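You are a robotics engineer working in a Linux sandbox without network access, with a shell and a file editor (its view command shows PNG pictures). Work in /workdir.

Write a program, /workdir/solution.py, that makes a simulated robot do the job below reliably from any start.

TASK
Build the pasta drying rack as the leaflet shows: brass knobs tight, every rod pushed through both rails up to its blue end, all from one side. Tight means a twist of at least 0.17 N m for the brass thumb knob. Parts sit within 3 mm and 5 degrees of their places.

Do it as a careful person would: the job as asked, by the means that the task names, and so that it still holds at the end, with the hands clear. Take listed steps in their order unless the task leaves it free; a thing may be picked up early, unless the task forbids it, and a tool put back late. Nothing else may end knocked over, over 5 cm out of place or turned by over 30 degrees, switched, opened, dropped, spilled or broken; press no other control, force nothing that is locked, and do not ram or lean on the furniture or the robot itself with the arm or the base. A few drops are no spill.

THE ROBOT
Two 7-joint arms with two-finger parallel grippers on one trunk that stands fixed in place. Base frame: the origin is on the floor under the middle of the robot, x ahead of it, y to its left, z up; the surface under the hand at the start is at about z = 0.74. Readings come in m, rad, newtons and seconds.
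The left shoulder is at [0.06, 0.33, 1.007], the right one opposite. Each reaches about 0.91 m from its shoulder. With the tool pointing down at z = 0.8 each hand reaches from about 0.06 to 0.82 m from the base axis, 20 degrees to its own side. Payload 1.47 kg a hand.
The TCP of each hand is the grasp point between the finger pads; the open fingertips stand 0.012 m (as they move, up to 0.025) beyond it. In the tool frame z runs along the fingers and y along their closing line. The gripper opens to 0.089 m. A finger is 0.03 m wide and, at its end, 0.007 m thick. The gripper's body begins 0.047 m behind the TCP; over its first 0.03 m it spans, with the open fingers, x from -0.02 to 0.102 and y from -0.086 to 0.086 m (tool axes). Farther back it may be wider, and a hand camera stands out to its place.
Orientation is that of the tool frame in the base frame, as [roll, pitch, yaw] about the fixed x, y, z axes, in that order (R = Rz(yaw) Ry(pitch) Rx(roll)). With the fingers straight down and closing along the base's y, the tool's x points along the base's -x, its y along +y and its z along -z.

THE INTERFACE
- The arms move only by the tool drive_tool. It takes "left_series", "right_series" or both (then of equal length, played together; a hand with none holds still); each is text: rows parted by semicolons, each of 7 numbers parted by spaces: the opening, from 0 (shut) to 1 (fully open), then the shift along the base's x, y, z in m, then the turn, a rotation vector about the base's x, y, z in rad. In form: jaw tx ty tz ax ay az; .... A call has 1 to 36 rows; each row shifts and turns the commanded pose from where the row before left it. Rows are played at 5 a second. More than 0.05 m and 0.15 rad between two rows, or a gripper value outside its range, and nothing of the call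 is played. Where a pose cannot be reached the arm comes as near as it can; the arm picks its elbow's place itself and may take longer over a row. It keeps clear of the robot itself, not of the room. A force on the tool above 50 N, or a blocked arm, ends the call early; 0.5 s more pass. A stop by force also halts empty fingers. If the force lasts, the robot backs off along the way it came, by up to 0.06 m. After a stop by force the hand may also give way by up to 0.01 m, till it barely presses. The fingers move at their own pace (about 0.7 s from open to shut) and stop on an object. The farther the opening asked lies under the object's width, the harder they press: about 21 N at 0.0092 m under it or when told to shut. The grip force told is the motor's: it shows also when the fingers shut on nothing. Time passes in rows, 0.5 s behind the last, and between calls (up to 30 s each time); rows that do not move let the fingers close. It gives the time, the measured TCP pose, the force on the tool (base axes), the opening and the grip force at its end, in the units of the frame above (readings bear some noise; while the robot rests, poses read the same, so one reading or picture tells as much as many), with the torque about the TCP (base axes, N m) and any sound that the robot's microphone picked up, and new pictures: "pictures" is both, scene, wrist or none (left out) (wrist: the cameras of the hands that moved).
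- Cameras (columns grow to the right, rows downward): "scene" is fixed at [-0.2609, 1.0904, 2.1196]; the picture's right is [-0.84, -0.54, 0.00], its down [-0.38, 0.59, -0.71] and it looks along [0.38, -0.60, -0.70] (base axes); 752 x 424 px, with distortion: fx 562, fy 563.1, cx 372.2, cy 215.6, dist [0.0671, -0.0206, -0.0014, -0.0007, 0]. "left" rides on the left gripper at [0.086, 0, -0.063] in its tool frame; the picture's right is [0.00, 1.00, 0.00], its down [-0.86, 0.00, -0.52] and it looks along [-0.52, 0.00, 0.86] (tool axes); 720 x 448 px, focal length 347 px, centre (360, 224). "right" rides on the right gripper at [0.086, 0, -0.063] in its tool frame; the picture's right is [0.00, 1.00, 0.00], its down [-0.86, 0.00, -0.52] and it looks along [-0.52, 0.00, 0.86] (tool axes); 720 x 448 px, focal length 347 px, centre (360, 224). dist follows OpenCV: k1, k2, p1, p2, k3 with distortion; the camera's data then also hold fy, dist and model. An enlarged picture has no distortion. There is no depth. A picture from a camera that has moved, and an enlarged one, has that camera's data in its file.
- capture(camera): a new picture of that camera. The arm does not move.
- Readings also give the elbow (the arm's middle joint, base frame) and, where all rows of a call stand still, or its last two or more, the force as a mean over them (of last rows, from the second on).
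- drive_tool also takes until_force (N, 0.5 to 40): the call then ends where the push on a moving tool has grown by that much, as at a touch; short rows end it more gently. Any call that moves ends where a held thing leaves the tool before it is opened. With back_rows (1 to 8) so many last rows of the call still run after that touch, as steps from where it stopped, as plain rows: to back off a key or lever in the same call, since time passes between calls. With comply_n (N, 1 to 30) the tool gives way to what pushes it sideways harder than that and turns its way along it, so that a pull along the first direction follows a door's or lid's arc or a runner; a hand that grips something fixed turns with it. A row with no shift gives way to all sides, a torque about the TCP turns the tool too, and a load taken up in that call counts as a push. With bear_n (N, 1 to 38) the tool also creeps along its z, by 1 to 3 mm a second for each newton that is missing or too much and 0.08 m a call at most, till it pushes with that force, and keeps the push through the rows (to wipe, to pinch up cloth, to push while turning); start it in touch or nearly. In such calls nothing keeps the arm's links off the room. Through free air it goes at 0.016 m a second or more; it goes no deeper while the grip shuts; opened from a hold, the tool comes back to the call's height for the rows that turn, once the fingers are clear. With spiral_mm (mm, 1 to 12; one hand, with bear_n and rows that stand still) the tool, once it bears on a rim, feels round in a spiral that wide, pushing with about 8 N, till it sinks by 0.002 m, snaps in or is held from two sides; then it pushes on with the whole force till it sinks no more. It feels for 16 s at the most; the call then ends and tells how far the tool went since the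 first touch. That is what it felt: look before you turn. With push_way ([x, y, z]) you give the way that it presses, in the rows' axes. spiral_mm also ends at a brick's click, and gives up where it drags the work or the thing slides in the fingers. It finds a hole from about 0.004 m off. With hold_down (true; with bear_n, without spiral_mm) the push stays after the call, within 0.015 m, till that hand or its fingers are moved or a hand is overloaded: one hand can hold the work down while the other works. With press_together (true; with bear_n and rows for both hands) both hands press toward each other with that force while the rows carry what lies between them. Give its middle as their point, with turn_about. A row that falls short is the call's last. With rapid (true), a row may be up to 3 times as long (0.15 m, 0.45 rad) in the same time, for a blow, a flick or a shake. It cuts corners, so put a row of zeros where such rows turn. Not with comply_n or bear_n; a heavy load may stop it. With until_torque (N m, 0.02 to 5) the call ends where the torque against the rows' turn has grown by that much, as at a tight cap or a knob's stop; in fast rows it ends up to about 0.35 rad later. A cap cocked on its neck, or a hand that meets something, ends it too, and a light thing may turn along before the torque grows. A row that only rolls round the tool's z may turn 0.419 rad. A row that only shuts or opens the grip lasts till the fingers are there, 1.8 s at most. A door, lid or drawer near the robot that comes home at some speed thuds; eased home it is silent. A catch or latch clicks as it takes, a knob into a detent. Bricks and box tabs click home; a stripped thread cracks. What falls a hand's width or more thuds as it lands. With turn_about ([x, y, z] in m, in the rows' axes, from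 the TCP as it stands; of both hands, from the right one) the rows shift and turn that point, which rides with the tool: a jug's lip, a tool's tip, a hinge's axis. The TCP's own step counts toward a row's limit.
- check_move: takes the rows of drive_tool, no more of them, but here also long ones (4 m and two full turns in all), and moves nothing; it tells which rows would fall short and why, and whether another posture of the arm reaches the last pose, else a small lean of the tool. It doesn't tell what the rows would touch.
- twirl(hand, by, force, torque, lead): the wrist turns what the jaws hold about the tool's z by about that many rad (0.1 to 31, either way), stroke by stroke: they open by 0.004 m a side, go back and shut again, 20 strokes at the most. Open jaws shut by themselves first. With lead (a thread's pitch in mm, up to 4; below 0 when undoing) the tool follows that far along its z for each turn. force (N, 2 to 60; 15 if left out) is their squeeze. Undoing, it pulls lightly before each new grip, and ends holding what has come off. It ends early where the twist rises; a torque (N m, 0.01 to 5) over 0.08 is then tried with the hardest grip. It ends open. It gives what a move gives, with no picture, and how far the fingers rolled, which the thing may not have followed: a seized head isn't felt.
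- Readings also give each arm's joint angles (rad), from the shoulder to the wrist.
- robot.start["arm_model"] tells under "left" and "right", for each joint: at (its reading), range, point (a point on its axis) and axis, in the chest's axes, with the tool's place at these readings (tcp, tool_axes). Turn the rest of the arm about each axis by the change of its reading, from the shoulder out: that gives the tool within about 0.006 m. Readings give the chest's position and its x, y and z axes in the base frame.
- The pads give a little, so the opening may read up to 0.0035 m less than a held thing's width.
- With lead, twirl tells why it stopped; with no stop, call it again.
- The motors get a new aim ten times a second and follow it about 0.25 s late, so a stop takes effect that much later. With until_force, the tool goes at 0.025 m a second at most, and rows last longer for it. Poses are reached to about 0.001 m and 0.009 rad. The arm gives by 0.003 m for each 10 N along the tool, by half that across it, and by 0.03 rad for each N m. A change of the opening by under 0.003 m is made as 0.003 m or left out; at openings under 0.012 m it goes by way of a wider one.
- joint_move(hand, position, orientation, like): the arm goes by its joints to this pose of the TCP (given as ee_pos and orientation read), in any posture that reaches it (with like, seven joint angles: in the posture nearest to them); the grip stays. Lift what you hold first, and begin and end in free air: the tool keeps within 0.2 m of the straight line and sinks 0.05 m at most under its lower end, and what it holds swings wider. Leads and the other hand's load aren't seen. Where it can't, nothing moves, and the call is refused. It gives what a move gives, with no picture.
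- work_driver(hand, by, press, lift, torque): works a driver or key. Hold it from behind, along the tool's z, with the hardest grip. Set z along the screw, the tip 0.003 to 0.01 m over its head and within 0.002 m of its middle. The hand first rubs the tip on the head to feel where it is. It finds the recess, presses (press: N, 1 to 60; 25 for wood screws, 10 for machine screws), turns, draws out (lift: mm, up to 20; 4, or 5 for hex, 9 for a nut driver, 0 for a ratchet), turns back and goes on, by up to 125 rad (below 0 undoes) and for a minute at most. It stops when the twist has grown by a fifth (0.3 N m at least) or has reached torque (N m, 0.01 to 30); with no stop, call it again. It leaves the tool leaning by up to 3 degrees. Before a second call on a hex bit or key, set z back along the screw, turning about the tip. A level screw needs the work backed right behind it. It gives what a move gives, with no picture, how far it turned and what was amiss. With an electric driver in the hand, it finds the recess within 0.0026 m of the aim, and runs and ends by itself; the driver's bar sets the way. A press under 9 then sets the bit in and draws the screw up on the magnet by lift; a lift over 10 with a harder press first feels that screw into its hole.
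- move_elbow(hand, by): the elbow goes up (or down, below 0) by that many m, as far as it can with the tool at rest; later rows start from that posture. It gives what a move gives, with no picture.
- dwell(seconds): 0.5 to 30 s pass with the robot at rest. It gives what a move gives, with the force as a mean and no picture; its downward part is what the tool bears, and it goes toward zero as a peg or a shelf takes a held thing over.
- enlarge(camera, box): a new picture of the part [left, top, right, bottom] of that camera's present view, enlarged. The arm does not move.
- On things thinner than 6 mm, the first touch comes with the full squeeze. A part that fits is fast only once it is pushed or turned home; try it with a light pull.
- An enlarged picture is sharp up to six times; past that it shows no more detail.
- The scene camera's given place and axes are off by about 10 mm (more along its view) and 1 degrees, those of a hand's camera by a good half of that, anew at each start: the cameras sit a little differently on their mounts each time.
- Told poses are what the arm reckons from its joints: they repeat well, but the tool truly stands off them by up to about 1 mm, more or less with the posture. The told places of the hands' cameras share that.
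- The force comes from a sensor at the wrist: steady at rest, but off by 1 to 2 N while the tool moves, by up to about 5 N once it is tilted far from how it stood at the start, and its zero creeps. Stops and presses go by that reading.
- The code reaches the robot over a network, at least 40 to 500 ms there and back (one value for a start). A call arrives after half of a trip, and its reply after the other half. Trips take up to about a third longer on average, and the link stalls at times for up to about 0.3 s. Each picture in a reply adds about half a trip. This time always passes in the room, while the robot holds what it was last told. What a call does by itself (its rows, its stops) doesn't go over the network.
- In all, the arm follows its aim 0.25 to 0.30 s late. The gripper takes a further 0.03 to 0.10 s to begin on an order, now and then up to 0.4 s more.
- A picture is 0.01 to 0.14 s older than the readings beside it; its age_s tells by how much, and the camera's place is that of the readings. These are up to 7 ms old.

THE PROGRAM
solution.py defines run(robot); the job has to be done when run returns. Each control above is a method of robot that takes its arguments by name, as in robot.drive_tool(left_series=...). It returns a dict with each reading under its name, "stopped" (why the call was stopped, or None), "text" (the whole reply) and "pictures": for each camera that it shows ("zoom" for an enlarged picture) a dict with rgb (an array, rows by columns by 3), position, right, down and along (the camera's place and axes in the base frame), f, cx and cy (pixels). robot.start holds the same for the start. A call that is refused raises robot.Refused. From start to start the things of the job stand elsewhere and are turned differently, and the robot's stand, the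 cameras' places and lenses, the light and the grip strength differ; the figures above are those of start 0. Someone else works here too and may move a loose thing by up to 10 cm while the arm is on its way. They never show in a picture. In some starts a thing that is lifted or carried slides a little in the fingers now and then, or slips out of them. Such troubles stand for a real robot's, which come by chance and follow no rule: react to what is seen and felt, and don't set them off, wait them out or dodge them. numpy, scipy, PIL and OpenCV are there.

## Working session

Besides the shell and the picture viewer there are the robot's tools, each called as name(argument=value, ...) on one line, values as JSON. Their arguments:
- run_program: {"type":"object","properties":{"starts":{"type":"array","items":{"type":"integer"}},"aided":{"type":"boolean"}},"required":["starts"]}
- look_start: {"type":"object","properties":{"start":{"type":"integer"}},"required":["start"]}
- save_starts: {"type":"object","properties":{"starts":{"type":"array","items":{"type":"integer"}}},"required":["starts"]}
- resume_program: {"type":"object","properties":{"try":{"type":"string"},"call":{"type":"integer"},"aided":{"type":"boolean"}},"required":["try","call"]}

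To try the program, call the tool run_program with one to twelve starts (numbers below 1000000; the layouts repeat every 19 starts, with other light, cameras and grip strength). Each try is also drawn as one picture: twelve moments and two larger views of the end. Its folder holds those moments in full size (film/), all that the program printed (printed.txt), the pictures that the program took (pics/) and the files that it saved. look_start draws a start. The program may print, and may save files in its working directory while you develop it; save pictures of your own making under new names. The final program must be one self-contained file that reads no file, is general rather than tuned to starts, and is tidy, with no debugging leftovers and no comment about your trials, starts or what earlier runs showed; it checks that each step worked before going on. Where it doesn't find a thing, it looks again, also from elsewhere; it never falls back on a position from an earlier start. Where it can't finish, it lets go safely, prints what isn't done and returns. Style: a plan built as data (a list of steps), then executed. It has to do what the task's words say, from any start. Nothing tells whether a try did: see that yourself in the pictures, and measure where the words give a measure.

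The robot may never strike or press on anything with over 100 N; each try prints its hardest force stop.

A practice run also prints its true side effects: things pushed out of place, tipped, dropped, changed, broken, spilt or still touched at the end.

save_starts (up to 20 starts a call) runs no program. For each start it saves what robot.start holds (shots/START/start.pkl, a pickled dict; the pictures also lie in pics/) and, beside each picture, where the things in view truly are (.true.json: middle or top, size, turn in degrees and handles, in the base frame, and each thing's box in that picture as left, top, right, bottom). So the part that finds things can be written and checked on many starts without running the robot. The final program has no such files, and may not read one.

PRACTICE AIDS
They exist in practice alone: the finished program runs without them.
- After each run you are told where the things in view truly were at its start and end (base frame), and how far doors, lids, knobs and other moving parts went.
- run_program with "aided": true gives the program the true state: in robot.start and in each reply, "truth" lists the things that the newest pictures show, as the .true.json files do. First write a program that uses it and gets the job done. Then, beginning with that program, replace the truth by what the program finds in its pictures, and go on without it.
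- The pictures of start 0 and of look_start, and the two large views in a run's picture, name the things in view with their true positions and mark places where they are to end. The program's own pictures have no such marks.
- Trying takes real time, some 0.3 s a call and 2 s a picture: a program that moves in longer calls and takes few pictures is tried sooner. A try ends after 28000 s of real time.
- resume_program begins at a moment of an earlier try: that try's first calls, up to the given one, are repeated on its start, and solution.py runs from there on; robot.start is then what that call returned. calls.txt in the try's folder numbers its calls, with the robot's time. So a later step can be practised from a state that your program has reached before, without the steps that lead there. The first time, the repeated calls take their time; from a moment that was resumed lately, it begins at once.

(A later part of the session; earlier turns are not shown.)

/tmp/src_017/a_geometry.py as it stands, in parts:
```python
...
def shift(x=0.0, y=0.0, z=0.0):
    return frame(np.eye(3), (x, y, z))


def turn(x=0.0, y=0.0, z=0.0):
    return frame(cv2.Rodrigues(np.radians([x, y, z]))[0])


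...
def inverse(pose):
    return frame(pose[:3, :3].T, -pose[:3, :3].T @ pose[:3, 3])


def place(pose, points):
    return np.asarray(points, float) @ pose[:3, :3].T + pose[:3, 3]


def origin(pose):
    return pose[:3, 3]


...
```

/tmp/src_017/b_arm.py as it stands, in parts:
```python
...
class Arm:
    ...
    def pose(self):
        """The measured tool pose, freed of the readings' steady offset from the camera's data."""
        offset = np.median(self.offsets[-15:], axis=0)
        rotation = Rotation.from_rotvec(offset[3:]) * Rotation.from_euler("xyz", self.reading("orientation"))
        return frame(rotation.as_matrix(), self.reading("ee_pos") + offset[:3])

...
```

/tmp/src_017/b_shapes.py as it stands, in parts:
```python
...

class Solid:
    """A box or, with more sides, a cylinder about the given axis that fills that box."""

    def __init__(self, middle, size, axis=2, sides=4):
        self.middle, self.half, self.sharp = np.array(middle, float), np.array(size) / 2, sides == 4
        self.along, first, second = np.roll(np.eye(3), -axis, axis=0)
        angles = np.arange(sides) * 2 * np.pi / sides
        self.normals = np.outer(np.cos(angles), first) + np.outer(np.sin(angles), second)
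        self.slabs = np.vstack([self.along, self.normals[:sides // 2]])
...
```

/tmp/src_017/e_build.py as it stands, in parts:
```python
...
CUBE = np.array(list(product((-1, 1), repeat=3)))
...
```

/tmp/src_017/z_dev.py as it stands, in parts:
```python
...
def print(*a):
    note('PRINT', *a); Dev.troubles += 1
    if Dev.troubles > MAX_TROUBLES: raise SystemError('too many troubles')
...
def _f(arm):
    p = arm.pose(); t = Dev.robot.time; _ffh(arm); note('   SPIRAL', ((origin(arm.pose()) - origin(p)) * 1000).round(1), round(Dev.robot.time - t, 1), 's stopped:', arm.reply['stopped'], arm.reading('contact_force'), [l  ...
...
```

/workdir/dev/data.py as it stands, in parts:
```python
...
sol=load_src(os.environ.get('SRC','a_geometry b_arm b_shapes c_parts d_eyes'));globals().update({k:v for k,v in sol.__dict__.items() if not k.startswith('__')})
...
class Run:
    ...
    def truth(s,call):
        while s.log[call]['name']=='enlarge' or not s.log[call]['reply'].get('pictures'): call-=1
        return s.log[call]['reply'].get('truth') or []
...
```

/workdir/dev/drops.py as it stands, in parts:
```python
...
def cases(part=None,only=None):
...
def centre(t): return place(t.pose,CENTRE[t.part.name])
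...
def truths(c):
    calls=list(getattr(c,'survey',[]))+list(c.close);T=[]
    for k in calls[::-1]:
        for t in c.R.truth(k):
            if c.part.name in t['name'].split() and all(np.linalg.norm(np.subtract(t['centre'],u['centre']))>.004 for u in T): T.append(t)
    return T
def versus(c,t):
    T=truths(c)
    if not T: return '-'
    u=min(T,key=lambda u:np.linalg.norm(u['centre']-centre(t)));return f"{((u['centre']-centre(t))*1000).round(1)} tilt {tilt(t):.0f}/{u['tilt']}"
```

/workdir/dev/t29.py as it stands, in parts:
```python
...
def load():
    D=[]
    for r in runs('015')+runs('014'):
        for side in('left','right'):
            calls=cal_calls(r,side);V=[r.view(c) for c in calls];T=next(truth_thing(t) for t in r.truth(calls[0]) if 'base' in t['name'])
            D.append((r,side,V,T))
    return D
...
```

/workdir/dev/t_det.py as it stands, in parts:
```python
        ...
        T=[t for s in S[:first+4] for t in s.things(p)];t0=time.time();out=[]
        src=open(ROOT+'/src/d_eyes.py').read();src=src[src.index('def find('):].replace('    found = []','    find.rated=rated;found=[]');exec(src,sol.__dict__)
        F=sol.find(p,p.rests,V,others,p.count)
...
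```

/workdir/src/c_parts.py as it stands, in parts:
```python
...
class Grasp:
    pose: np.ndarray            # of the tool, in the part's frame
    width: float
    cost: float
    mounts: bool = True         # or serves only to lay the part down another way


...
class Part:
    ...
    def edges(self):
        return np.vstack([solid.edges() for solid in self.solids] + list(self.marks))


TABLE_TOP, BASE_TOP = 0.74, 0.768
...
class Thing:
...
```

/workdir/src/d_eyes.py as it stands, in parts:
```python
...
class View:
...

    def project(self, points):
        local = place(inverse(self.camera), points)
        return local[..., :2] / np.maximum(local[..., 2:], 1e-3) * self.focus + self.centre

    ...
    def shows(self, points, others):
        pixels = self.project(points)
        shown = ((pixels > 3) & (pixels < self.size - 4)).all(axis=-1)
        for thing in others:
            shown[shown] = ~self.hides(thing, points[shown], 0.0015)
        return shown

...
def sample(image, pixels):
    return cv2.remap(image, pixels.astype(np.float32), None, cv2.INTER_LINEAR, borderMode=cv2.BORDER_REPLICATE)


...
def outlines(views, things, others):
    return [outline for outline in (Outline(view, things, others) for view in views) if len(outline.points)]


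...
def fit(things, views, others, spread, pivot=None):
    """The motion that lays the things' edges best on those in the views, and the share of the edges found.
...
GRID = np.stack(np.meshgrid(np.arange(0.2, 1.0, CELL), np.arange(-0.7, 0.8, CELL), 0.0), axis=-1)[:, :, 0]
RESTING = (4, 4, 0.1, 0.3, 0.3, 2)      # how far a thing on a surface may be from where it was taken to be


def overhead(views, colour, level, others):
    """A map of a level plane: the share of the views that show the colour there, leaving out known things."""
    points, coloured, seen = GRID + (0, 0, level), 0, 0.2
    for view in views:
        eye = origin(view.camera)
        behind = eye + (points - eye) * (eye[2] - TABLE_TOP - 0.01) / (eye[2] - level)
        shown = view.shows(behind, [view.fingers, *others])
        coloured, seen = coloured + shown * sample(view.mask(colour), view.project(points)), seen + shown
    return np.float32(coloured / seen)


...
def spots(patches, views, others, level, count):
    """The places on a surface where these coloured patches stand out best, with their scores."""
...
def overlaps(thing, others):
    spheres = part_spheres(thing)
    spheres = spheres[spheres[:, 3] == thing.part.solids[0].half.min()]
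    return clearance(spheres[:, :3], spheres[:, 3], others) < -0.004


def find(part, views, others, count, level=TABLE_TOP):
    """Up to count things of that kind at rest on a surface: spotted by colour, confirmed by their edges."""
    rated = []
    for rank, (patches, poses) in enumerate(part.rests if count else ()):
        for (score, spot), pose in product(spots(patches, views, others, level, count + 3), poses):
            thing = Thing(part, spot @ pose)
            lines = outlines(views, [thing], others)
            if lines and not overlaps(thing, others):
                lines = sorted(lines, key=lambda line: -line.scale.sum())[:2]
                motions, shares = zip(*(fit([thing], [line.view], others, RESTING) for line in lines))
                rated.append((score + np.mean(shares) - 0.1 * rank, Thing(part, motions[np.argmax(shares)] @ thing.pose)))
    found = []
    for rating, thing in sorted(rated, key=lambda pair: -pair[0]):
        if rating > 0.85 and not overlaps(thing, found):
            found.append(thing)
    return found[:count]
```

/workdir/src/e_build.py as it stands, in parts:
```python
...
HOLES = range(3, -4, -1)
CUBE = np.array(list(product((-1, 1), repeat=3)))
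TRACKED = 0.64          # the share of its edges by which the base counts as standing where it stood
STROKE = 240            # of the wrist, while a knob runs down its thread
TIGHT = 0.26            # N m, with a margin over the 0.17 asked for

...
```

```bash
cd /workdir; cat > dev/t43.py <<'E'
import pickle,glob,numpy as np,sys
np.set_printoptions(precision=1,suppress=True,linewidth=200)
from scipy.spatial.transform import Rotation as Rot
for d in sys.argv[1:]:
    L=pickle.load(open(d+'/log.pkl','rb'));print(d);last={}
    for i,l in enumerate(L[1:],1):
        r=l['reply'];T=r.get('truth') or []
        if 'rod' not in str(l.get('tag')): continue
        if 'until_force' in l.get('kw',{}): print('   feel',i,r['right_contact_force'],r['stopped'] and 'STOP')
        if not r.get('pictures') or l['name']=='enlarge': continue
        b=[t for t in T if 'base' in t['name']]
        if not b: continue
        b=b[0];R=Rot.from_euler('z',(b['yaw']+180)%180-90,degrees=True).as_matrix()
        loc=lambda t:(np.array(t['centre'])-b['centre'])@R*1000
        rods=sorted(tuple(loc(t).round(1)) for t in T if 'rod' in t['name'].split() and t['centre'][2]>.88 and abs(loc(t)[1])<15)
        rails=sorted(loc(t)[1].round(1) for t in T if 'rail' in t['name'].split() and t['centre'][2]>.88)
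        print(i,l['tag'],'base',np.array(b['centre'][:2])*1000,b['yaw'],'rails',np.array(rails),'rods',np.array([r[1] for r in rods]))
E
python3 dev/t43.py runs/017_start67 | tail -60; grep -l "rack is built" runs/015_*/out.txt
```

```text
   feel 287 [-0.4, 0.1, -0.5] None
291 mount rod 3 base [532. -32.] -96.0 rails [-85.4  85.5] rods []
   feel 294 [-0.4, -0.1, -0.5] None
297 mount rod 3 base [532. -32.] -96.0 rails [-84.4  85.5] rods []
   feel 300 [-0.6, -2.9, -0.6] None
303 drop rod 2 base [532. -32.] -96.0 rails [-84.5  85.5] rods [4.1]
   feel 304 [-0.4, 0.2, -0.6] None
308 drop rod 2 base [532. -32.] -96.0 rails [-84.5  85.5] rods [4.1]
314 drop rod 2 base [532. -32.] -96.0 rails [-84.5  85.5] rods [4.1]
318 drop rod 2 base [532. -32.] -96.0 rails [-84.5  85.5] rods [4.1]
320 drop rod 2 base [532. -32.] -96.0 rails [-84.5  85.5] rods [4.1]
323 drop rod 2 base [532. -32.] -96.0 rails [-84.5  85.5] rods [4.1]
325 drop rod 2 base [532. -32.] -96.0 rails [-84.5  85.5] rods [4.1]
327 drop rod 2 base [532. -32.] -96.0 rails [-84.5  85.5] rods [4.1]
329 drop rod 2 base [532. -32.] -96.0 rails [-84.5  85.5] rods [4.1]
331 drop rod 2 base [532. -32.] -96.0 rails [-84.5  85.5] rods [4.1]
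334 drop rod 2 base [532. -32.] -96.0 rails [-84.5  85.5] rods [4.1]
336 drop rod 2 base [532. -32.] -96.0 rails [-84.5  85.5] rods [4.1]
338 drop rod 2 base [532. -32.] -96.0 rails [-84.5  85.5] rods [4.1]
340 mount rod 2 base [532. -32.] -96.0 rails [-84.5  85.5] rods [4.1]
   feel 341 [-0.8, 0.5, -0.3] None
   feel 345 [-0.4, 0.1, 0.1] STOP
349 mount rod 2 base [532. -32.] -96.0 rails [-84.5  85.5] rods [4.1]
   feel 350 [0.4, 1.8, 4.5] None
354 mount rod 2 base [532. -32.] -96.0 rails [-84.5  85.5] rods [4.1]
   feel 357 [-0.6, -0.1, -1.5] None
360 mount rod 2 base [532. -32.] -96.0 rails [-83.4  85.5] rods [1.1]
   feel 363 [-1.1, -1.8, 0.2] STOP
366 drop rod 1 base [532. -32.] -96.0 rails [-84.5  85.5] rods [3.7 4.1]
   feel 367 [-0.5, 0.4, -1.2] STOP
373 drop rod 1 base [532. -32.] -96.0 rails [-84.5  85.5] rods [3.7 4.1]
375 drop rod 1 base [532. -32.] -96.0 rails [-84.5  85.5] rods [3.7 4.1]
377 drop rod 1 base [532. -32.] -96.0 rails [-84.5  85.5] rods [3.7 4.1]
380 drop rod 1 base [532. -32.] -96.0 rails [-84.5  85.5] rods [3.7 4.1]
382 drop rod 1 base [532. -32.] -96.0 rails [-84.5  85.5] rods [3.7 4.1]
384 drop rod 1 base [532. -32.] -96.0 rails [-84.5  85.5] rods [3.7 4.1]
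386 drop rod 1 base [532. -32.] -96.0 rails [-84.5  85.5] rods [3.7 4.1]
388 drop rod 1 base [532. -32.] -96.0 rails [-84.5  85.5] rods [3.7 4.1]
391 drop rod 1 base [532. -32.] -96.0 rails [-84.5  85.5] rods [3.7 4.1]
393 drop rod 1 base [532. -32.] -96.0 rails [-84.5  85.5] rods [3.7 4.1]
395 drop rod 1 base [532. -32.] -96.0 rails [-84.5  85.5] rods [3.7 4.1]
397 mount rod 1 base [532. -32.] -96.0 rails [-84.5  85.5] rods [3.7 4.1]
   feel 398 [-0.3, 0.6, -0.5] None
402 mount rod 1 base [532. -32.] -96.0 rails [-84.5  85.5] rods [3.7 4.1]
   feel 405 [-0.1, -0.2, -1.9] None
408 mount rod 1 base [532. -32.] -96.0 rails [-84.4  85.5] rods [-3.3 -0.9]
   feel 411 [-1.9, -1.0, -0.1] None
416 drop rod 0 base [532. -32.] -96.0 rails [-84.5  86.5] rods [ 4.3 -4.4 -3. ]
   feel 417 [-0.2, 0.4, -0.5] None
424 drop rod 0 base [532. -32.] -96.0 rails [-84.5  86.5] rods [ 4.3 -4.4 -3. ]
426 drop rod 0 base [532. -32.] -96.0 rails [-84.5  86.5] rods [ 4.3 -4.4 -3. ]
428 drop rod 0 base [532. -32.] -96.0 rails [-84.5  86.5] rods [ 4.3 -4.4 -3. ]
431 drop rod 0 base [532. -32.] -96.0 rails [-84.5  86.5] rods [ 4.3 -4.4 -3. ]
433 drop rod 0 base [532. -32.] -96.0 rails [-84.5  86.5] rods [ 4.3 -4.4 -3. ]
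435 drop rod 0 base [532. -32.] -96.0 rails [-84.5  86.5] rods [ 4.3 -4.4 -3. ]
437 drop rod 0 base [532. -32.] -96.0 rails [-84.5  86.5] rods [ 4.3 -4.4 -3. ]
439 drop rod 0 base [532. -32.] -96.0 rails [-84.5  86.5] rods [ 4.3 -4.4 -3. ]
441 drop rod 0 base [532. -32.] -96.0 rails [-84.5  86.5] rods [ 4.3 -4.4 -3. ]
443 drop rod 0 base [532. -32.] -96.0 rails [-84.5  86.5] rods [ 4.3 -4.4 -3. ]
445 drop rod 0 base [532. -32.] -96.0 rails [-84.5  86.5] rods [ 4.3 -4.4 -3. ]
runs/015_start42/out.txt
runs/015_start44/out.txt
runs/015_start49/out.txt
```

```bash
cd /workdir; python3 dev/t43.py runs/015_start42 runs/015_start44 runs/015_start49 | cut -c1-150 | awk '!seen[substr($0,index($0,"rails"))]++ || /feel.*STOP/' | head -120; grep -h "push rod\|press rod" runs/015_start4[249]/out.txt | cut -c1-120
```

```text
runs/015_start42
366 mount rod 3 base [576.  20.] -94.0 rails [-85.2  84.2] rods []
   feel 367 [-0.9, 1.2, 0.1] None
   feel 374 [-1.1, 1.5, -0.3] None
   feel 378 [-1.6, 1.6, 0.0] None
   feel 384 [-1.1, -1.2, 0.2] STOP
389 mount rod 2 base [576.  20.] -94.0 rails [-85.2  84.2] rods [2.7]
   feel 390 [-0.9, 1.5, 0.2] None
   feel 397 [-0.8, 1.3, -0.1] None
398 mount rod 2 base [576.  20.] -94.0 rails [-85.2  84.2] rods [0.7]
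   feel 401 [-0.9, 1.3, -0.6] None
404 mount rod 2 base [576.  20.] -94.0 rails [-85.2  84.2] rods [-1.3]
   feel 407 [-0.9, -0.7, 0.0] STOP
410 mount rod 1 base [576.  20.] -94.0 rails [-85.2  84.2] rods [2.5 2.7]
   feel 411 [-0.7, 1.7, -0.1] None
   feel 418 [-0.6, 1.4, -0.1] None
419 mount rod 1 base [576.  20.] -94.0 rails [-85.2  84.2] rods [2.5 1.7]
   feel 422 [-0.6, 1.5, -0.3] None
425 mount rod 1 base [576.  20.] -94.0 rails [-85.2  84.2] rods [1.5 0.7]
   feel 428 [-0.9, -0.9, -0.3] STOP
431 mount rod 0 base [576.  20.] -94.0 rails [-85.2  84.2] rods [3.2 2.5 2.7]
   feel 432 [-0.4, 1.6, -0.2] None
   feel 439 [-0.7, 1.1, -0.2] None
440 mount rod 0 base [576.  20.] -94.0 rails [-85.2  84.2] rods [2.2 2.5 1.7]
   feel 443 [-1.0, 0.9, -0.7] None
446 mount rod 0 base [576.  20.] -94.0 rails [-85.2  84.2] rods [1.2 1.5 0.7]
   feel 449 [-0.9, -1.5, -0.2] STOP
452 mount rod -1 base [576.  20.] -94.0 rails [-85.2  84.2] rods [3.  3.2 2.5 2.7]
   feel 453 [-0.4, 1.4, -0.2] None
   feel 460 [-0.6, 1.3, -0.2] None
461 mount rod -1 base [576.  20.] -94.0 rails [-85.2  84.2] rods [3.  2.2 2.5 1.7]
   feel 464 [-0.4, 1.1, -1.2] None
467 mount rod -1 base [576.  20.] -94.0 rails [-85.2  84.2] rods [2.  1.2 1.5 0.7]
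   feel 470 [-0.7, -1.5, -0.1] STOP
473 mount rod -2 base [576.  20.] -94.0 rails [-85.2  84.2] rods [3.8 3.  3.2 2.5 2.7]
   feel 474 [-0.7, 1.2, 0.1] None
   feel 481 [-0.6, 1.1, -0.9] None
482 mount rod -2 base [576.  20.] -94.0 rails [-85.2  84.2] rods [3.8 3.  2.2 2.5 1.7]
   feel 485 [-0.7, 0.9, -0.4] None
488 mount rod -2 base [576.  20.] -94.0 rails [-85.2  84.2] rods [2.8 3.  2.2 2.5 1.7]
   feel 491 [-0.8, -1.5, -0.2] STOP
494 mount rod -3 base [576.  20.] -94.0 rails [-85.2  84.2] rods [3.5 3.8 3.  3.2 2.5 2.7]
   feel 517 [-0.5, 1.1, -0.4] None
   feel 524 [-0.9, 1.1, -0.4] None
525 mount rod -3 base [576.  20.] -94.0 rails [-85.2  84.2] rods [3.5 3.8 3.  2.2 2.5 1.7]
   feel 528 [-0.7, 1.2, -0.5] None
531 mount rod -3 base [576.  20.] -94.0 rails [-85.2  84.2] rods [3.5 2.8 3.  2.2 2.5 1.7]
   feel 534 [-0.8, -1.1, 0.0] STOP
runs/015_start44
301 mount rod 3 base [496.  35.] -83.0 rails [-84.7  85.6] rods []
   feel 302 [0.3, 0.5, 0.2] None
   feel 309 [1.0, 0.5, 0.1] None
   feel 313 [1.2, 0.1, 0.2] None
316 mount rod 3 base [496.  35.] -83.0 rails [-83.7  85.6] rods []
   feel 319 [0.6, -2.0, -0.3] STOP
324 mount rod 2 base [496.  35.] -83.0 rails [-84.7  85.6] rods [3.2]
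   feel 325 [0.4, 0.3, 0.0] None
   feel 332 [0.5, 0.0, -0.2] None
333 mount rod 2 base [496.  35.] -83.0 rails [-83.7  85.6] rods [4.2]
   feel 336 [0.3, -0.1, -0.1] None
339 mount rod 2 base [496.  35.] -83.0 rails [-83.7  85.6] rods [3.2]
   feel 342 [1.0, -2.3, 0.3] STOP
345 mount rod 1 base [496.  35.] -83.0 rails [-84.7  85.6] rods [3.1 3.2]
   feel 346 [0.7, 0.0, 0.5] None
   feel 353 [0.5, 0.1, -0.1] None
354 mount rod 1 base [496.  35.] -83.0 rails [-83.7  85.6] rods [4.1 4.2]
   feel 357 [0.8, -1.4, -1.5] STOP
359 mount rod 1 base [496.  31.] -84.0 rails [-94.6  85.4] rods [-6.8 -7.2]
   feel 362 [0.1, -0.7, -1.0] STOP
364 mount rod 1 base [496.  30.] -84.0 rails [-86.6  85.4] rods [0.3 0.9]
   feel 367 [0.5, -1.2, -0.8] STOP
369 mount rod 1 base [496.  30.] -84.0 rails [-88.6  85.4] rods [ 0.3 -0.1]
   feel 372 [2.4, -0.4, -0.3] STOP
374 mount rod 1 base [496.  29.] -84.0 rails [-85.5  85.4] rods [ 0.3 -1.1]
   feel 377 [0.3, -0.8, -0.6] STOP
380 mount rod 1 base [496.  29.] -84.0 rails [-84.5  85.4] rods [-11.4   0.3   1.9]
   feel 383 [0.7, -2.4, 0.2] STOP
386 mount rod 0 base [496.  29.] -84.0 rails [-85.5  85.4] rods [2.6 2.3 1.9]
   feel 387 [0.7, 0.7, 0.1] None
   feel 394 [0.4, 0.2, -0.1] None
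395 mount rod 0 base [496.  29.] -84.0 rails [-84.5  85.4] rods [2.6 3.3 2.9]
   feel 398 [2.0, -0.9, -1.2] STOP
400 mount rod 0 base [495.  21.] -85.0 rails [-94.4  85.3] rods [-6.9 -6.7 -6.5]
   feel 403 [0.0, -1.5, -1.3] STOP
405 mount rod 0 base [495.  21.] -85.0 rails [-90.4  85.3] rods [-2.9 -2.7 -3.5]
   feel 408 [0.8, -1.5, -0.6] STOP
411 mount rod 0 base [495.  21.] -85.0 rails [-84.4  85.3] rods [-12.1  -1.9  -1.7  -3.5]
   feel 414 [1.2, -1.7, -0.3] STOP
417 mount rod -1 base [495.  21.] -85.0 rails [-84.4  85.3] rods [4.  4.2 3.4 3.6]
   feel 418 [0.6, 0.1, 0.3] None
   feel 425 [0.6, 0.0, -0.5] None
426 mount rod -1 base [495.  21.] -85.0 rails [-84.4  85.3] rods [3.  3.1 3.4 3.6]
   feel 429 [1.7, -1.0, -2.3] STOP
431 mount rod -1 base [494.  11.] -85.0 rails [-93.4  85.4] rods [-6.1 -5.9 -5.7 -5.4]
   feel 434 [1.0, -1.6, -1.9] STOP
436 mount rod -1 base [494.  10.] -85.0 rails [-84.4  86.4] rods [2.  1.2 2.4 1.6]
   feel 439 [1.3, -2.5, -0.2] None
442 mount rod -1 base [494.  11.] -85.0 rails [-85.4  85.4] rods [-12.2   3.    3.2   1.4   1.6]
   feel 445 [0.5, -2.5, -0.2] STOP
448 mount rod -2 base [494.  11.] -85.0 rails [-85.4  85.4] rods [1.8 0.  1.2 1.4 1.6]
   feel 449 [0.6, -0.1, -0.7] None
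   feel 456 [0.6, 0.3, -0.1] None
   feel 460 [2.0, -1.5, -2.1] STOP
462 mount rod -2 base [491.   1.] -83.0 rails [-93.8  85.5] rods [-5.3 -5.1 -6.  -5.9 -5.9]
   feel 465 [1.0, -2.1, -1.1] STOP
467 mount rod -2 base [491.   1.] -83.0 rails [-85.7  85.5] rods [-1.2 -1.1 -2.  -2.  -1.8]
   feel 470 [0.7, -2.7, 1.1] None
473 mount rod -2 base [491.   1.] -83.0 rails [-84.7  85.5] rods [-12.3  -1.2  -2.1  -2.   -1.8  -2.8]
   feel 476 [1.4, -3.1, -0.4] STOP
481 mount rod -2 base [491.   1.] -83.0 rails [-84.7  85.5] rods [3.7 2.8 3.  3.  3.1 3.2]
   feel 502 [0.6, 0.6, 0.0] None
   feel 509 [2.3, -0.4, -0.2] None
510 mount rod -3 base [491.   1.] -83.0 rails [-82.7  85.5] rods [2.7 2.8 3.  3.  3.1 2.2]
   feel 513 [3.0, -1.3, -1.1] STOP
515 mount rod -3 base [488.  -8.] -82.0 rails [-93.9  85.7] rods [-6.2 -5.6 -6.1 -5.6 -6.1 -6.4]
   feel 518 [1.8, -1.5, -1.5] STOP
520 mount rod -3 base [488.  -8.] -82.0 rails [-91.9  85.7] rods [-3.3 -3.6 -4.1 -3.6 -4.  -3.5]
   feel 523 [2.0, -0.3, -1.0] STOP
525 mount rod -3 base [488.  -8.] -82.0 rails [-87.   85.7] rods [-1.1 -1.6 -1.1 -0.6 -1.  -0.5]
   feel 528 [0.9, -0.6, -0.3] STOP
   push rod 58 home [-57.9  -0.4   0.4   0.   -0.2  -0.3] free [-1.1  1.5 -0.3]
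   push rod 22 home [-21.8   0.2  -1.    0.2  -0.1  -0. ] free [-1.6  1.6  0. ]
   press rod 25.7 -> -4.4
   push rod 58 home [-57.5  -0.2   0.4  -0.1   0.   -0.2] free [-0.8  1.3 -0.1]
   push rod 22 home [-21.5   0.4   0.1  -0.    0.3   0.1] free [-0.9  1.3 -0.6]
   press rod 24.3 -> -4.0
   push rod 58 home [-57.   -0.3   0.1   0.1  -0.1  -0.1] free [-0.6  1.4 -0.1]
   push rod 22 home [-22.   -0.1  -0.3  -0.4   0.2  -0.1] free [-0.6  1.5 -0.3]
   press rod 22.8 -> -3.6
   push rod 58 home [-57.7  -0.3   0.2  -0.1  -0.1  -0.3] free [-0.7  1.1 -0.2]
   push rod 22 home [-22.    0.4  -0.2  -0.    0.1   0.2] free [-1.   0.9 -0.7]
   press rod 23.0 -> -4.8
   push rod 58 home [-57.   -0.1   0.   -0.2   0.    0.3] free [-0.6  1.3 -0.2]
   push rod 22 home [-21.2  -0.3   0.    0.1  -0.1   0.1] free [-0.4  1.1 -1.2]
   press rod 23.0 -> -4.6
   push rod 58 home [-57.9   0.2   0.1   0.1  -0.1  -0. ] free [-0.6  1.1 -0.9]
   push rod 22 home [-21.8  -0.1  -0.3  -0.2   0.1   0.2] free [-0.7  0.9 -0.4]
   press rod 22.5 -> -5.1
   push rod 58 home [-56.7  -0.1   0.1  -0.   -0.2   0.2] free [-0.9  1.1 -0.4]
   push rod 22 home [-22.    0.4   0.1   0.2  -0.2  -0.1] free [-0.7  1.2 -0.5]
   press rod 23.4 -> -5.0
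   push rod 58 home [-58.    0.3  -0.6  -0.1   0.    0.1] free [1.  0.5 0.1]
   push rod 22 home [-22.1  -0.1  -0.3   0.3   0.   -0. ] free [1.2 0.1 0.2]
   press rod 23.9 -> -5.4
   push rod 58 home [-58.   -0.5  -0.1   0.1  -0.1   0.3] free [ 0.5  0.  -0.2]
   push rod 22 home [-21.7   0.1  -0.4  -0.4  -0.    0. ] free [ 0.3 -0.1 -0.1]
   press rod 23.1 -> -6.0
   push rod 58 home [-57.8   0.6   0.1  -0.1   0.1  -0. ] free [ 0.5  0.1 -0.1]
   push rod 22 MISSED [-35.5  -0.2  -0.4   0.2  -0.2   0.1] touch [ 0.8 -1.4 -1.5]
   push rod 22 MISSED [-49.8  -2.6   1.5  -0.3   0.6   0. ] touch [ 0.1 -0.7 -1. ]
   push rod 22 MISSED [-50.4   0.4  -0.5   0.2   0.1  -0.1] touch [ 0.5 -1.2 -0.8]
   push rod 22 MISSED [-34.7  -0.8   0.2  -0.2  -0.2  -0. ] touch [ 2.4 -0.4 -0.3]
   push rod 22 home [-25.8  -0.2   0.4  -0.2   0.3  -0.2] touch [ 0.3 -0.8 -0.6]
   press rod 16.7 -> -6.4
   push rod 58 home [-57.6  -0.6  -0.5   0.   -0.1   0.2] free [ 0.4  0.2 -0.1]
   push rod 22 MISSED [-34.6  -0.1  -0.4   0.    0.2  -0.2] touch [ 2.  -0.9 -1.2]
   push rod 22 MISSED [-49.2  -2.3   1.3  -0.2   0.5  -0.4] touch [ 0.  -1.5 -1.3]
   push rod 22 home [-25.1  -0.3  -0.1   0.2   0.1  -0. ] touch [ 0.8 -1.5 -0.6]
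   press rod 17.4 -> -5.5
   push rod 58 home [-57.6  -0.2   0.2  -0.2  -0.3  -0.3] free [ 0.6  0.  -0.5]
   push rod 22 MISSED [-34.1  -0.   -0.7   0.1   0.2  -0. ] touch [ 1.7 -1.  -2.3]
   push rod 22 MISSED [-48.6  -2.6   2.4  -0.3   0.3   0.2] touch [ 1.  -1.6 -1.9]
   push rod 22 home [-24.1  -0.    0.8  -0.5   0.1  -0.3] free [ 1.3 -2.5 -0.2]
   press rod 17.0 -> -7.4
   push rod 58 home [-57.7  -0.2  -0.1  -0.1  -0.2   0.2] free [ 0.6  0.3 -0.1]
   push rod 22 MISSED [-34.3   0.3  -0.5   0.1   0.2   0. ] touch [ 2.  -1.5 -2.1]
   push rod 22 MISSED [-48.4  -1.5   2.2  -0.1   0.4   0. ] touch [ 1.  -2.1 -1.1]
   push rod 22 home [-23.8   0.    0.9   0.   -0.1  -0.2] free [ 0.7 -2.7  1.1]
   press rod 17.0 -> -8.1
   push rod 58 home [-58.    0.2  -0.3  -0.1   0.3  -0.2] free [ 2.3 -0.4 -0.2]
   push rod 22 MISSED [-34.   -0.4  -0.6  -0.   -0.2  -0.3] touch [ 3.  -1.3 -1.1]
   push rod 22 MISSED [-47.   -2.2   0.9  -0.3   0.6   0. ] touch [ 1.8 -1.5 -1.5]
   push rod 22 MISSED [-51.1   0.7  -0.    0.2   0.1   0.1] touch [ 2.  -0.3 -1. ]
   push rod 22 MISSED [-51.5  -0.3   0.5  -0.4  -0.1  -0.2] touch [ 0.9 -0.6 -0.3]
   push rod 22 MISSED [-40.4  -0.5   0.2  -0.2   0.    0.3] touch [ 2.3 -0.4  0.2]
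   push rod 22 MISSED [-50.1   0.3  -0.   -0.3   0.2   0.1] touch [ 1.7 -1.9 -0.5]
   push rod 22 home [-25.5   0.1   0.5  -0.2  -0.   -0.1] touch [ 1.6 -0.6 -0.5]
   press rod 16.9 -> -6.9
   push rod 58 home [-57.8   0.2  -0.2   0.1   0.2  -0.4] free [ 1.1 -0.6 -0.5]
   push rod 22 home [-22.5  -0.5  -0.2   0.1  -0.3   0.1] free [ 2.1 -2.6 -2. ]
   press rod 25.9 -> -4.5
   push rod 58 home [-57.3  -0.3   0.    0.2   0.1  -0.1] free [ 0.4 -0.3 -0.6]
   push rod 22 MISSED [-34.4  -0.1  -0.7  -0.3  -0.2  -0.2] touch [ 0.4 -2.3 -0.6]
   push rod 22 MISSED [-34.5  -0.6  -1.    0.1   0.2  -0. ] touch [ 0.  -2.9 -1.5]
   push rod 22 MISSED [-50.2  -2.5   1.8  -0.2   0.6  -0.2] touch [-1.2 -1.3 -3.3]
   push rod 22 MISSED [-53.2  -1.5  -0.8  -0.2   0.   -0.5] touch [ 3.9 -1.9 -0.4]
   push rod 22 MISSED [-50.9  -1.2   1.2   0.1   0.3   0. ] touch [ 1.9 -2.1  0.7]
   push rod 22 MISSED [-53.   -0.    0.1  -0.2   0.2  -0.2] touch [ 1.3 -2.2 -1.6]
   push rod 22 MISSED [-52.   -0.4   0.2  -0.1   0.1  -0.4] touch [-0.4 -2.6 -0.3]
   push rod 22 MISSED [-52.3  -2.2   0.2  -0.4  -0.1   0.2] touch [ 2.8 -1.9 -0.9]
   push rod 58 home [-58.5   0.3   0.4   0.1  -0.1   0.1] free [ 0.5 -0.3 -0.5]
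   push rod 22 home [-22.   -0.6  -0.5  -0.2   0.5  -0.2] free [ 1.1 -1.3 -2.2]
   press rod 24.8 -> -5.6
   push rod 58 home [-57.7  -0.7   0.2   0.3  -0.1   0.1] free [ 0.4 -0.3 -0.6]
   push rod 22 home [-22.2  -0.2  -0.6  -0.1   0.3  -0.2] free [ 1.8 -1.7 -2.5]
   press rod 25.3 -> -5.9
   push rod 58 home [-57.6  -0.2   0.    0.2  -0.1   0.2] free [ 1.5 -0.6 -1.1]
   push rod 22 home [-22.3  -0.2  -0.9  -0.1   0.1  -0.2] free [ 0.5 -0.6 -0.9]
   press rod 23.3 -> -5.1
   push rod 58 home [-57.6  -0.3   0.1  -0.2   0.    0.1] free [ 0.2 -0.2 -0.5]
   push rod 22 home [-22.6  -0.3  -0.2  -0.1   0.2   0.1] free [ 1.9 -1.4 -0.7]
   press rod 25.2 -> -5.0
   push rod 58 home [-57.4  -0.1  -0.3   0.   -0.1   0.1] free [ 0.1 -0.3 -0.3]
   push rod 22 home [-22.5  -0.2  -0.7  -0.    0.   -0.1] free [ 1.  -2.4 -2. ]
   press rod 27.3 -> -6.5
   push rod 58 home [-58.    0.2   0.3  -0.1   0.1  -0.1] free [ 0.7 -0.2 -1. ]
   push rod 22 home [-21.4  -0.3  -0.7   0.2  -0.1   0.1] free [ 0.  -0.3 -0.5]
   press rod 25.4 -> -6.7
```

```bash
cd /workdir; python3 - <<'E'
import re
p='src/d_eyes.py';s=open(p).read()
s=s.replace('''    def project(self, points):
        local = place(inverse(self.camera), points)''','''    def beside(self, things):
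        """A mask of the pixels that show neither the fingers nor these things."""
        mask = np.pad(np.ones(self.size[::-1] - 6, np.float32), 3)
        for thing in (self.fingers, *things):
            for solid in thing.part.solids:
                corners = self.project(place(thing.pose, solid.middle + CUBE * (solid.half + 0.0015)))
                cv2.fillConvexPoly(mask, cv2.convexHull(np.int32(corners.round())), 0)
        return mask

    def project(self, points):
        local = place(inverse(self.camera), points)''')
s=s.replace('''    points, coloured, seen = GRID + (0, 0, level), 0, 0.2
    for view in views:
        eye = origin(view.camera)
        behind = eye + (points - eye) * (eye[2] - TABLE_TOP - 0.01) / (eye[2] - level)
        shown = view.shows(behind, [view.fingers, *others])
        coloured, seen = coloured + shown * sample(view.mask(colour), view.project(points)), seen + shown
    return np.float32(coloured / seen)''','''    coloured, seen = 0, 0.2
    for view in views:
        pixels, shown = view.project(GRID + (0, 0, level)), view.beside(others)
        coloured, seen = coloured + sample(shown * view.mask(colour), pixels), seen + sample(shown, pixels)
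    return coloured / seen''')
i=s.index('def find(part')
s=s[:i]+'''def find(part, views, others, count):
    """Up to count things of that kind that rest as they were laid out: spotted by colour, confirmed by their edges."""
    (patches, poses), rated, found = part.rests[0], [], []
    for score, spot in spots(patches, views, others, TABLE_TOP, count + 3) if count else ():
        thing = Thing(part, spot @ poses[0])
        fits = [fit([thing], [view], others, RESTING) for view in best_views(thing, views, others, 2)]
        if fits and not overlaps(thing, others):
            motions, shares = zip(*fits)
            rated.append((score + np.mean(shares), Thing(part, motions[np.argmax(shares)] @ thing.pose)))
    for rating, thing in sorted(rated, key=lambda pair: -pair[0]):
        if rating > 0.85 and not overlaps(thing, found):
            found.append(thing)
    return found[:count]


def best_views(thing, views, others, count):
    return [line.view for line in sorted(outlines(views, [thing], others), key=lambda line: -line.scale.sum())[:count]]


def fit_fallen(thing, views, others):
    """The share of its edges by which a thing is seen that may lie askew on something, and the thing as it lies."""
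    level = thing.pose[:3, 0 if abs(thing.pose[2, 0]) < 0.5 else 2]
    pivot = shift(*thing.middle()) @ turn(z=np.degrees(np.arctan2(level[1], level[0])))
    motion, share = fit([thing], views, others, FALLEN, pivot)
    return share, Thing(thing.part, motion @ thing.pose, stray=True)


def strays(part, views, base, others):
    """Where a fallen part seems to lie, on the table or on the base, and in which poses; the likeliest first."""
    rated = []
    for (patches, poses), level in product(part.rests, (TABLE_TOP, BASE_TOP)):
        for score, spot in spots(patches, views, others + [base] * (level == TABLE_TOP), level, 3):
            thing = Thing(part, spot @ poses[0])
            nearest = best_views(thing, views, [base, *others], 3)
            if nearest and not overlaps(thing, [base]):
                share, _ = fit_fallen(thing, nearest, [base, *others])
                rated.append((score + share, [Thing(part, spot @ pose) for pose in poses]))
    return [things for _, things in sorted(rated, key=lambda pair: -pair[0])]
'''
s=s.replace('''RESTING = (4, 4, 0.1, 0.3, 0.3, 2)      # how far a thing on a surface may be from where it was taken to be
''','''RESTING = (4, 4, 0.1, 0.3, 0.3, 2)      # how far a thing on a surface may be from where it was taken to be
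FALLEN = (6, 5, 6, 4, 6, 4)
''')
open(p,'w').write(s)
p='src/c_parts.py';s=open(p).read()
s=s.replace('''    pose: np.ndarray

    def middle''','''    pose: np.ndarray
    stray: bool = False         # it may not rest as it was laid out

    def middle''')
open(p,'w').write(s)
p='src/b_shapes.py';s=open(p).read()
s=s.replace('''class Solid:''','''CUBE = np.array(list(product((-1, 1), repeat=3)))


class Solid:''')
open(p,'w').write(s)
p='src/e_build.py';s=open(p).read()
s=s.replace('''CUBE = np.array(list(product((-1, 1), repeat=3)))
''','')
open(p,'w').write(s)
E
cat > dev/t44.py <<'E'
from drops import *
import time
only=sys.argv[2:] or None
for c in cases(sys.argv[1],only):
    if c.what!='drop' or c.truth is None or c.truth['centre'][2]<.7: continue
    t0=time.time();V=[c.R.view(k) for k in c.survey];base,*rack=c.rack
    T=truths(c);known=[k for k in c.known if k.part is not c.part or any(np.linalg.norm(t['centre']-centre(k))<.01 for t in T)]
    others=rack+c.fixtures+known
    L=[];_f=sol.fit_fallen
    def ff(t,v,o):
        r=_f(t,v,o);L.append((t,r));return r
    sol.fit_fallen=ff;S=strays(c.part,V,base,others);sol.fit_fallen=_f
    print(c.name,c.part.name,c.truth['centre'],c.truth['tilt'],f'{time.time()-t0:.0f}s',len(S),'avoid',len(c.avoid))
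    for k,things in enumerate(S[:5]):
        sh,f=next(r for t,r in L if np.allclose(t.pose,things[0].pose))
        d=np.linalg.norm(c.truth['centre']-centre(f));other=min([np.linalg.norm(a-centre(f)) for a in c.avoid]+[9])
        print('    ',k,'TRUE ' if d<.025 else 'other' if other<.025 else '     ',things[0].middle().round(3),f'{sh:.2f}',versus(c,f) if min(d,other)<.025 else '')
E
cd dev; (python3 t44.py leg > /tmp/o1.txt 2>&1 &  python3 t44.py rail,knob,rod > /tmp/o2.txt 2>&1; wait); cat /tmp/o1.txt
```

```text
58_1 leg [0.408, 0.345, 0.836] 0 5s 9 avoid 0
     0 TRUE  [0.404 0.35  0.826] 0.84 [ 1.4 -0.1  0.3] tilt 0/0
     1       [ 0.566 -0.02   0.777] 0.27 
     2       [ 0.57  -0.071  0.777] 0.21 
     3       [0.566 0.059 0.854] 0.29 
     4       [ 0.683 -0.292  0.826] 0.34 
58_2 leg [0.528, 0.345, 0.836] 0 6s 12 avoid 0
     0       [ 0.677 -0.436  0.826] 0.47 
     1       [ 0.701 -0.445  0.826] 0.44 
     2       [ 0.573 -0.071  0.777] 0.24 
     3       [ 0.671 -0.412  0.854] 0.41 
     4       [ 0.686 -0.301  0.826] 0.38 
58_3 leg [0.214, 0.048, 0.747] 93 5s 12 avoid 1
     0 other [0.524 0.353 0.826] 0.79 [1.7 0.2 0.3] tilt 0/0
     1       [ 0.762 -0.461  0.749] 0.47 
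     2       [ 0.674 -0.436  0.854] 0.48 
     3       [ 0.701 -0.445  0.826] 0.47 
     4       [ 0.573 -0.068  0.777] 0.30 
60_1 leg [0.604, 0.568, 0.755] 97 4s 9 avoid 0
     0 TRUE  [0.605 0.573 0.749] 0.73 [-1.3 -2.3 -0.2] tilt 97/97
     1       [ 0.73  -0.637  0.749] 0.44 
     2       [ 0.765 -0.637  0.749] 0.42 
     3       [ 0.747 -0.613  0.777] 0.41 
     4       [ 0.688 -0.613  0.777] 0.37 
60_2 leg [0.458, -0.094, 0.777] 90 5s 12 avoid 1
     0 other [0.602 0.567 0.749] 0.74 [-0.2 -1.3 -0.6] tilt 97/97
     1       [ 0.558 -0.633  0.749] 0.55 
     2       [ 0.462 -0.066  0.777] 0.38 
     3       [ 0.8   -0.352  0.854] 0.54 
     4       [0.704 0.012 0.777] 0.29 
60_3 leg [0.608, 0.278, 0.767] 106 4s 12 avoid 2
     0       [ 0.564 -0.634  0.749] 0.49 
     1       [ 0.66  -0.634  0.749] 0.49 
     2       [0.616 0.306 0.777] 0.37 
     3       [ 0.721 -0.634  0.749] 0.36 
     4       [ 0.675 -0.61   0.777] 0.36 
61_1 leg [0.691, 0.097, 0.84] 0 5s 12 avoid 0
     0 TRUE  [0.674 0.098 0.854] 0.61 [  2.1   0.8 -13.7] tilt 0/0
     1       [ 0.537 -0.679  0.749] 0.51 
     2       [ 0.734 -0.439  0.854] 0.49 
     3       [ 0.558 -0.679  0.749] 0.46 
     4       [ 0.749 -0.448  0.826] 0.43 
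61_2 leg [0.449, -0.037, 0.777] 90 5s 10 avoid 1
     0 TRUE  [ 0.454 -0.015  0.777] 0.36 [ -4.9 -18.6  -3. ] tilt 84/90
     1 other [0.677 0.098 0.854] 0.62 [  2.    0.5 -11. ] tilt 0/0
     2       [ 0.528 -0.675  0.749] 0.51 
     3 other [0.698 0.11  0.854] 0.50 [  1.7  -7.8 -16. ] tilt 3/0
     4       [0.693 0.018 0.777] 0.29 
61_3 leg [0.688, 0.395, 0.836] 0 5s 11 avoid 2
     0 TRUE  [0.686 0.407 0.826] 0.78 [1.5 0.4 0.7] tilt 0/0
     1 TRUE  [0.686 0.383 0.826] 0.76 [1.4 0.7 0.8] tilt 1/0
     2 other [ 0.454 -0.015  0.777] 0.30 [ -5.7 -18.2  -3.1] tilt 86/90
     3 TRUE  [0.683 0.41  0.854] 0.51 [  2.3  -3.5 -12. ] tilt 10/0
     4       [ 0.559 -0.679  0.749] 0.47 
65_1 leg [0.653, -0.126, 0.777] 90 5s 12 avoid 0
     0       [0.56  0.299 0.826] 0.80 
     1       [ 0.657 -0.102  0.777] 0.35 
     2       [ 0.627 -0.105  0.777] 0.30 
     3       [ 0.854 -0.415  0.826] 0.43 
     4       [ 0.857 -0.526  0.826] 0.40 
65_2 leg [0.453, -0.189, 0.777] 90 5s 12 avoid 1
     0 TRUE  [ 0.453 -0.185  0.777] 0.60 [0.7 0.2 1.5] tilt 91/90
     1 other [ 0.657 -0.102  0.777] 0.47 [ -1.2 -19.2   0.1] tilt 89/90
     2       [ 0.627 -0.108  0.777] 0.28 
     3       [ 0.863 -0.418  0.826] 0.42 
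     4       [ 0.911 -0.404  0.749] 0.37 
66_1 leg [0.518, 0.345, 0.836] 0 6s 12 avoid 0
     0 TRUE  [0.521 0.356 0.826] 0.81 [-1.9 -1.4  0.2] tilt 0/0
     1 TRUE  [0.527 0.332 0.826] 0.78 [-1.2 -2.1  1.4] tilt 1/0
     2 TRUE  [0.506 0.35  0.854] 0.59 [ 0.4 -3.2 -6.6] tilt 1/0
     3       [0.652 0.019 0.777] 0.31 
     4       [ 0.664 -0.026  0.777] 0.25 
66_2 leg [0.578, 0.345, 0.836] 0 5s 12 avoid 0
     0 TRUE  [0.581 0.347 0.826] 0.77 [-1.7 -1.1  0. ] tilt 0/0
     1       [0.656 0.071 0.854] 0.48 
     2       [ 0.664 -0.026  0.777] 0.27 
     3       [ 0.74  -0.391  0.854] 0.43 
     4       [ 0.767 -0.4    0.826] 0.39 
66_3 leg [0.385, -0.006, 0.84] 0 5s 12 avoid 0
     0       [ 0.74  -0.391  0.854] 0.48 
     1       [ 0.758 -0.397  0.826] 0.43 
     2       [0.57  0.061 0.777] 0.31 
     3       [ 0.737 -0.388  0.826] 0.38 
     4       [ 0.664 -0.023  0.777] 0.23 
70_1 leg [0.68, 0.084, 0.84] 0 5s 12 avoid 0
     0       [ 0.83  -0.403  0.826] 0.38 
     1       [ 0.815 -0.391  0.826] 0.37 
     2       [ 0.812 -0.367  0.826] 0.35 
     3       [ 0.647 -0.064  0.854] 0.29 
     4       [0.681 0.006 0.777] 0.22 
70_2 leg [0.45, 0.028, 0.777] 90 6s 12 avoid 1
     0 TRUE  [0.445 0.02  0.777] 0.44 [-0.8  1.1 -3.3] tilt 92/90
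     1 TRUE  [0.472 0.008 0.777] 0.38 [-0.1  0.8 -6.1] tilt 82/90
     2       [0.684 0.003 0.777] 0.28 
     3       [ 0.83  -0.403  0.826] 0.48 
     4 other [0.671 0.083 0.854] 0.45 [-1.5  1.9 -7.9] tilt 1/0
```

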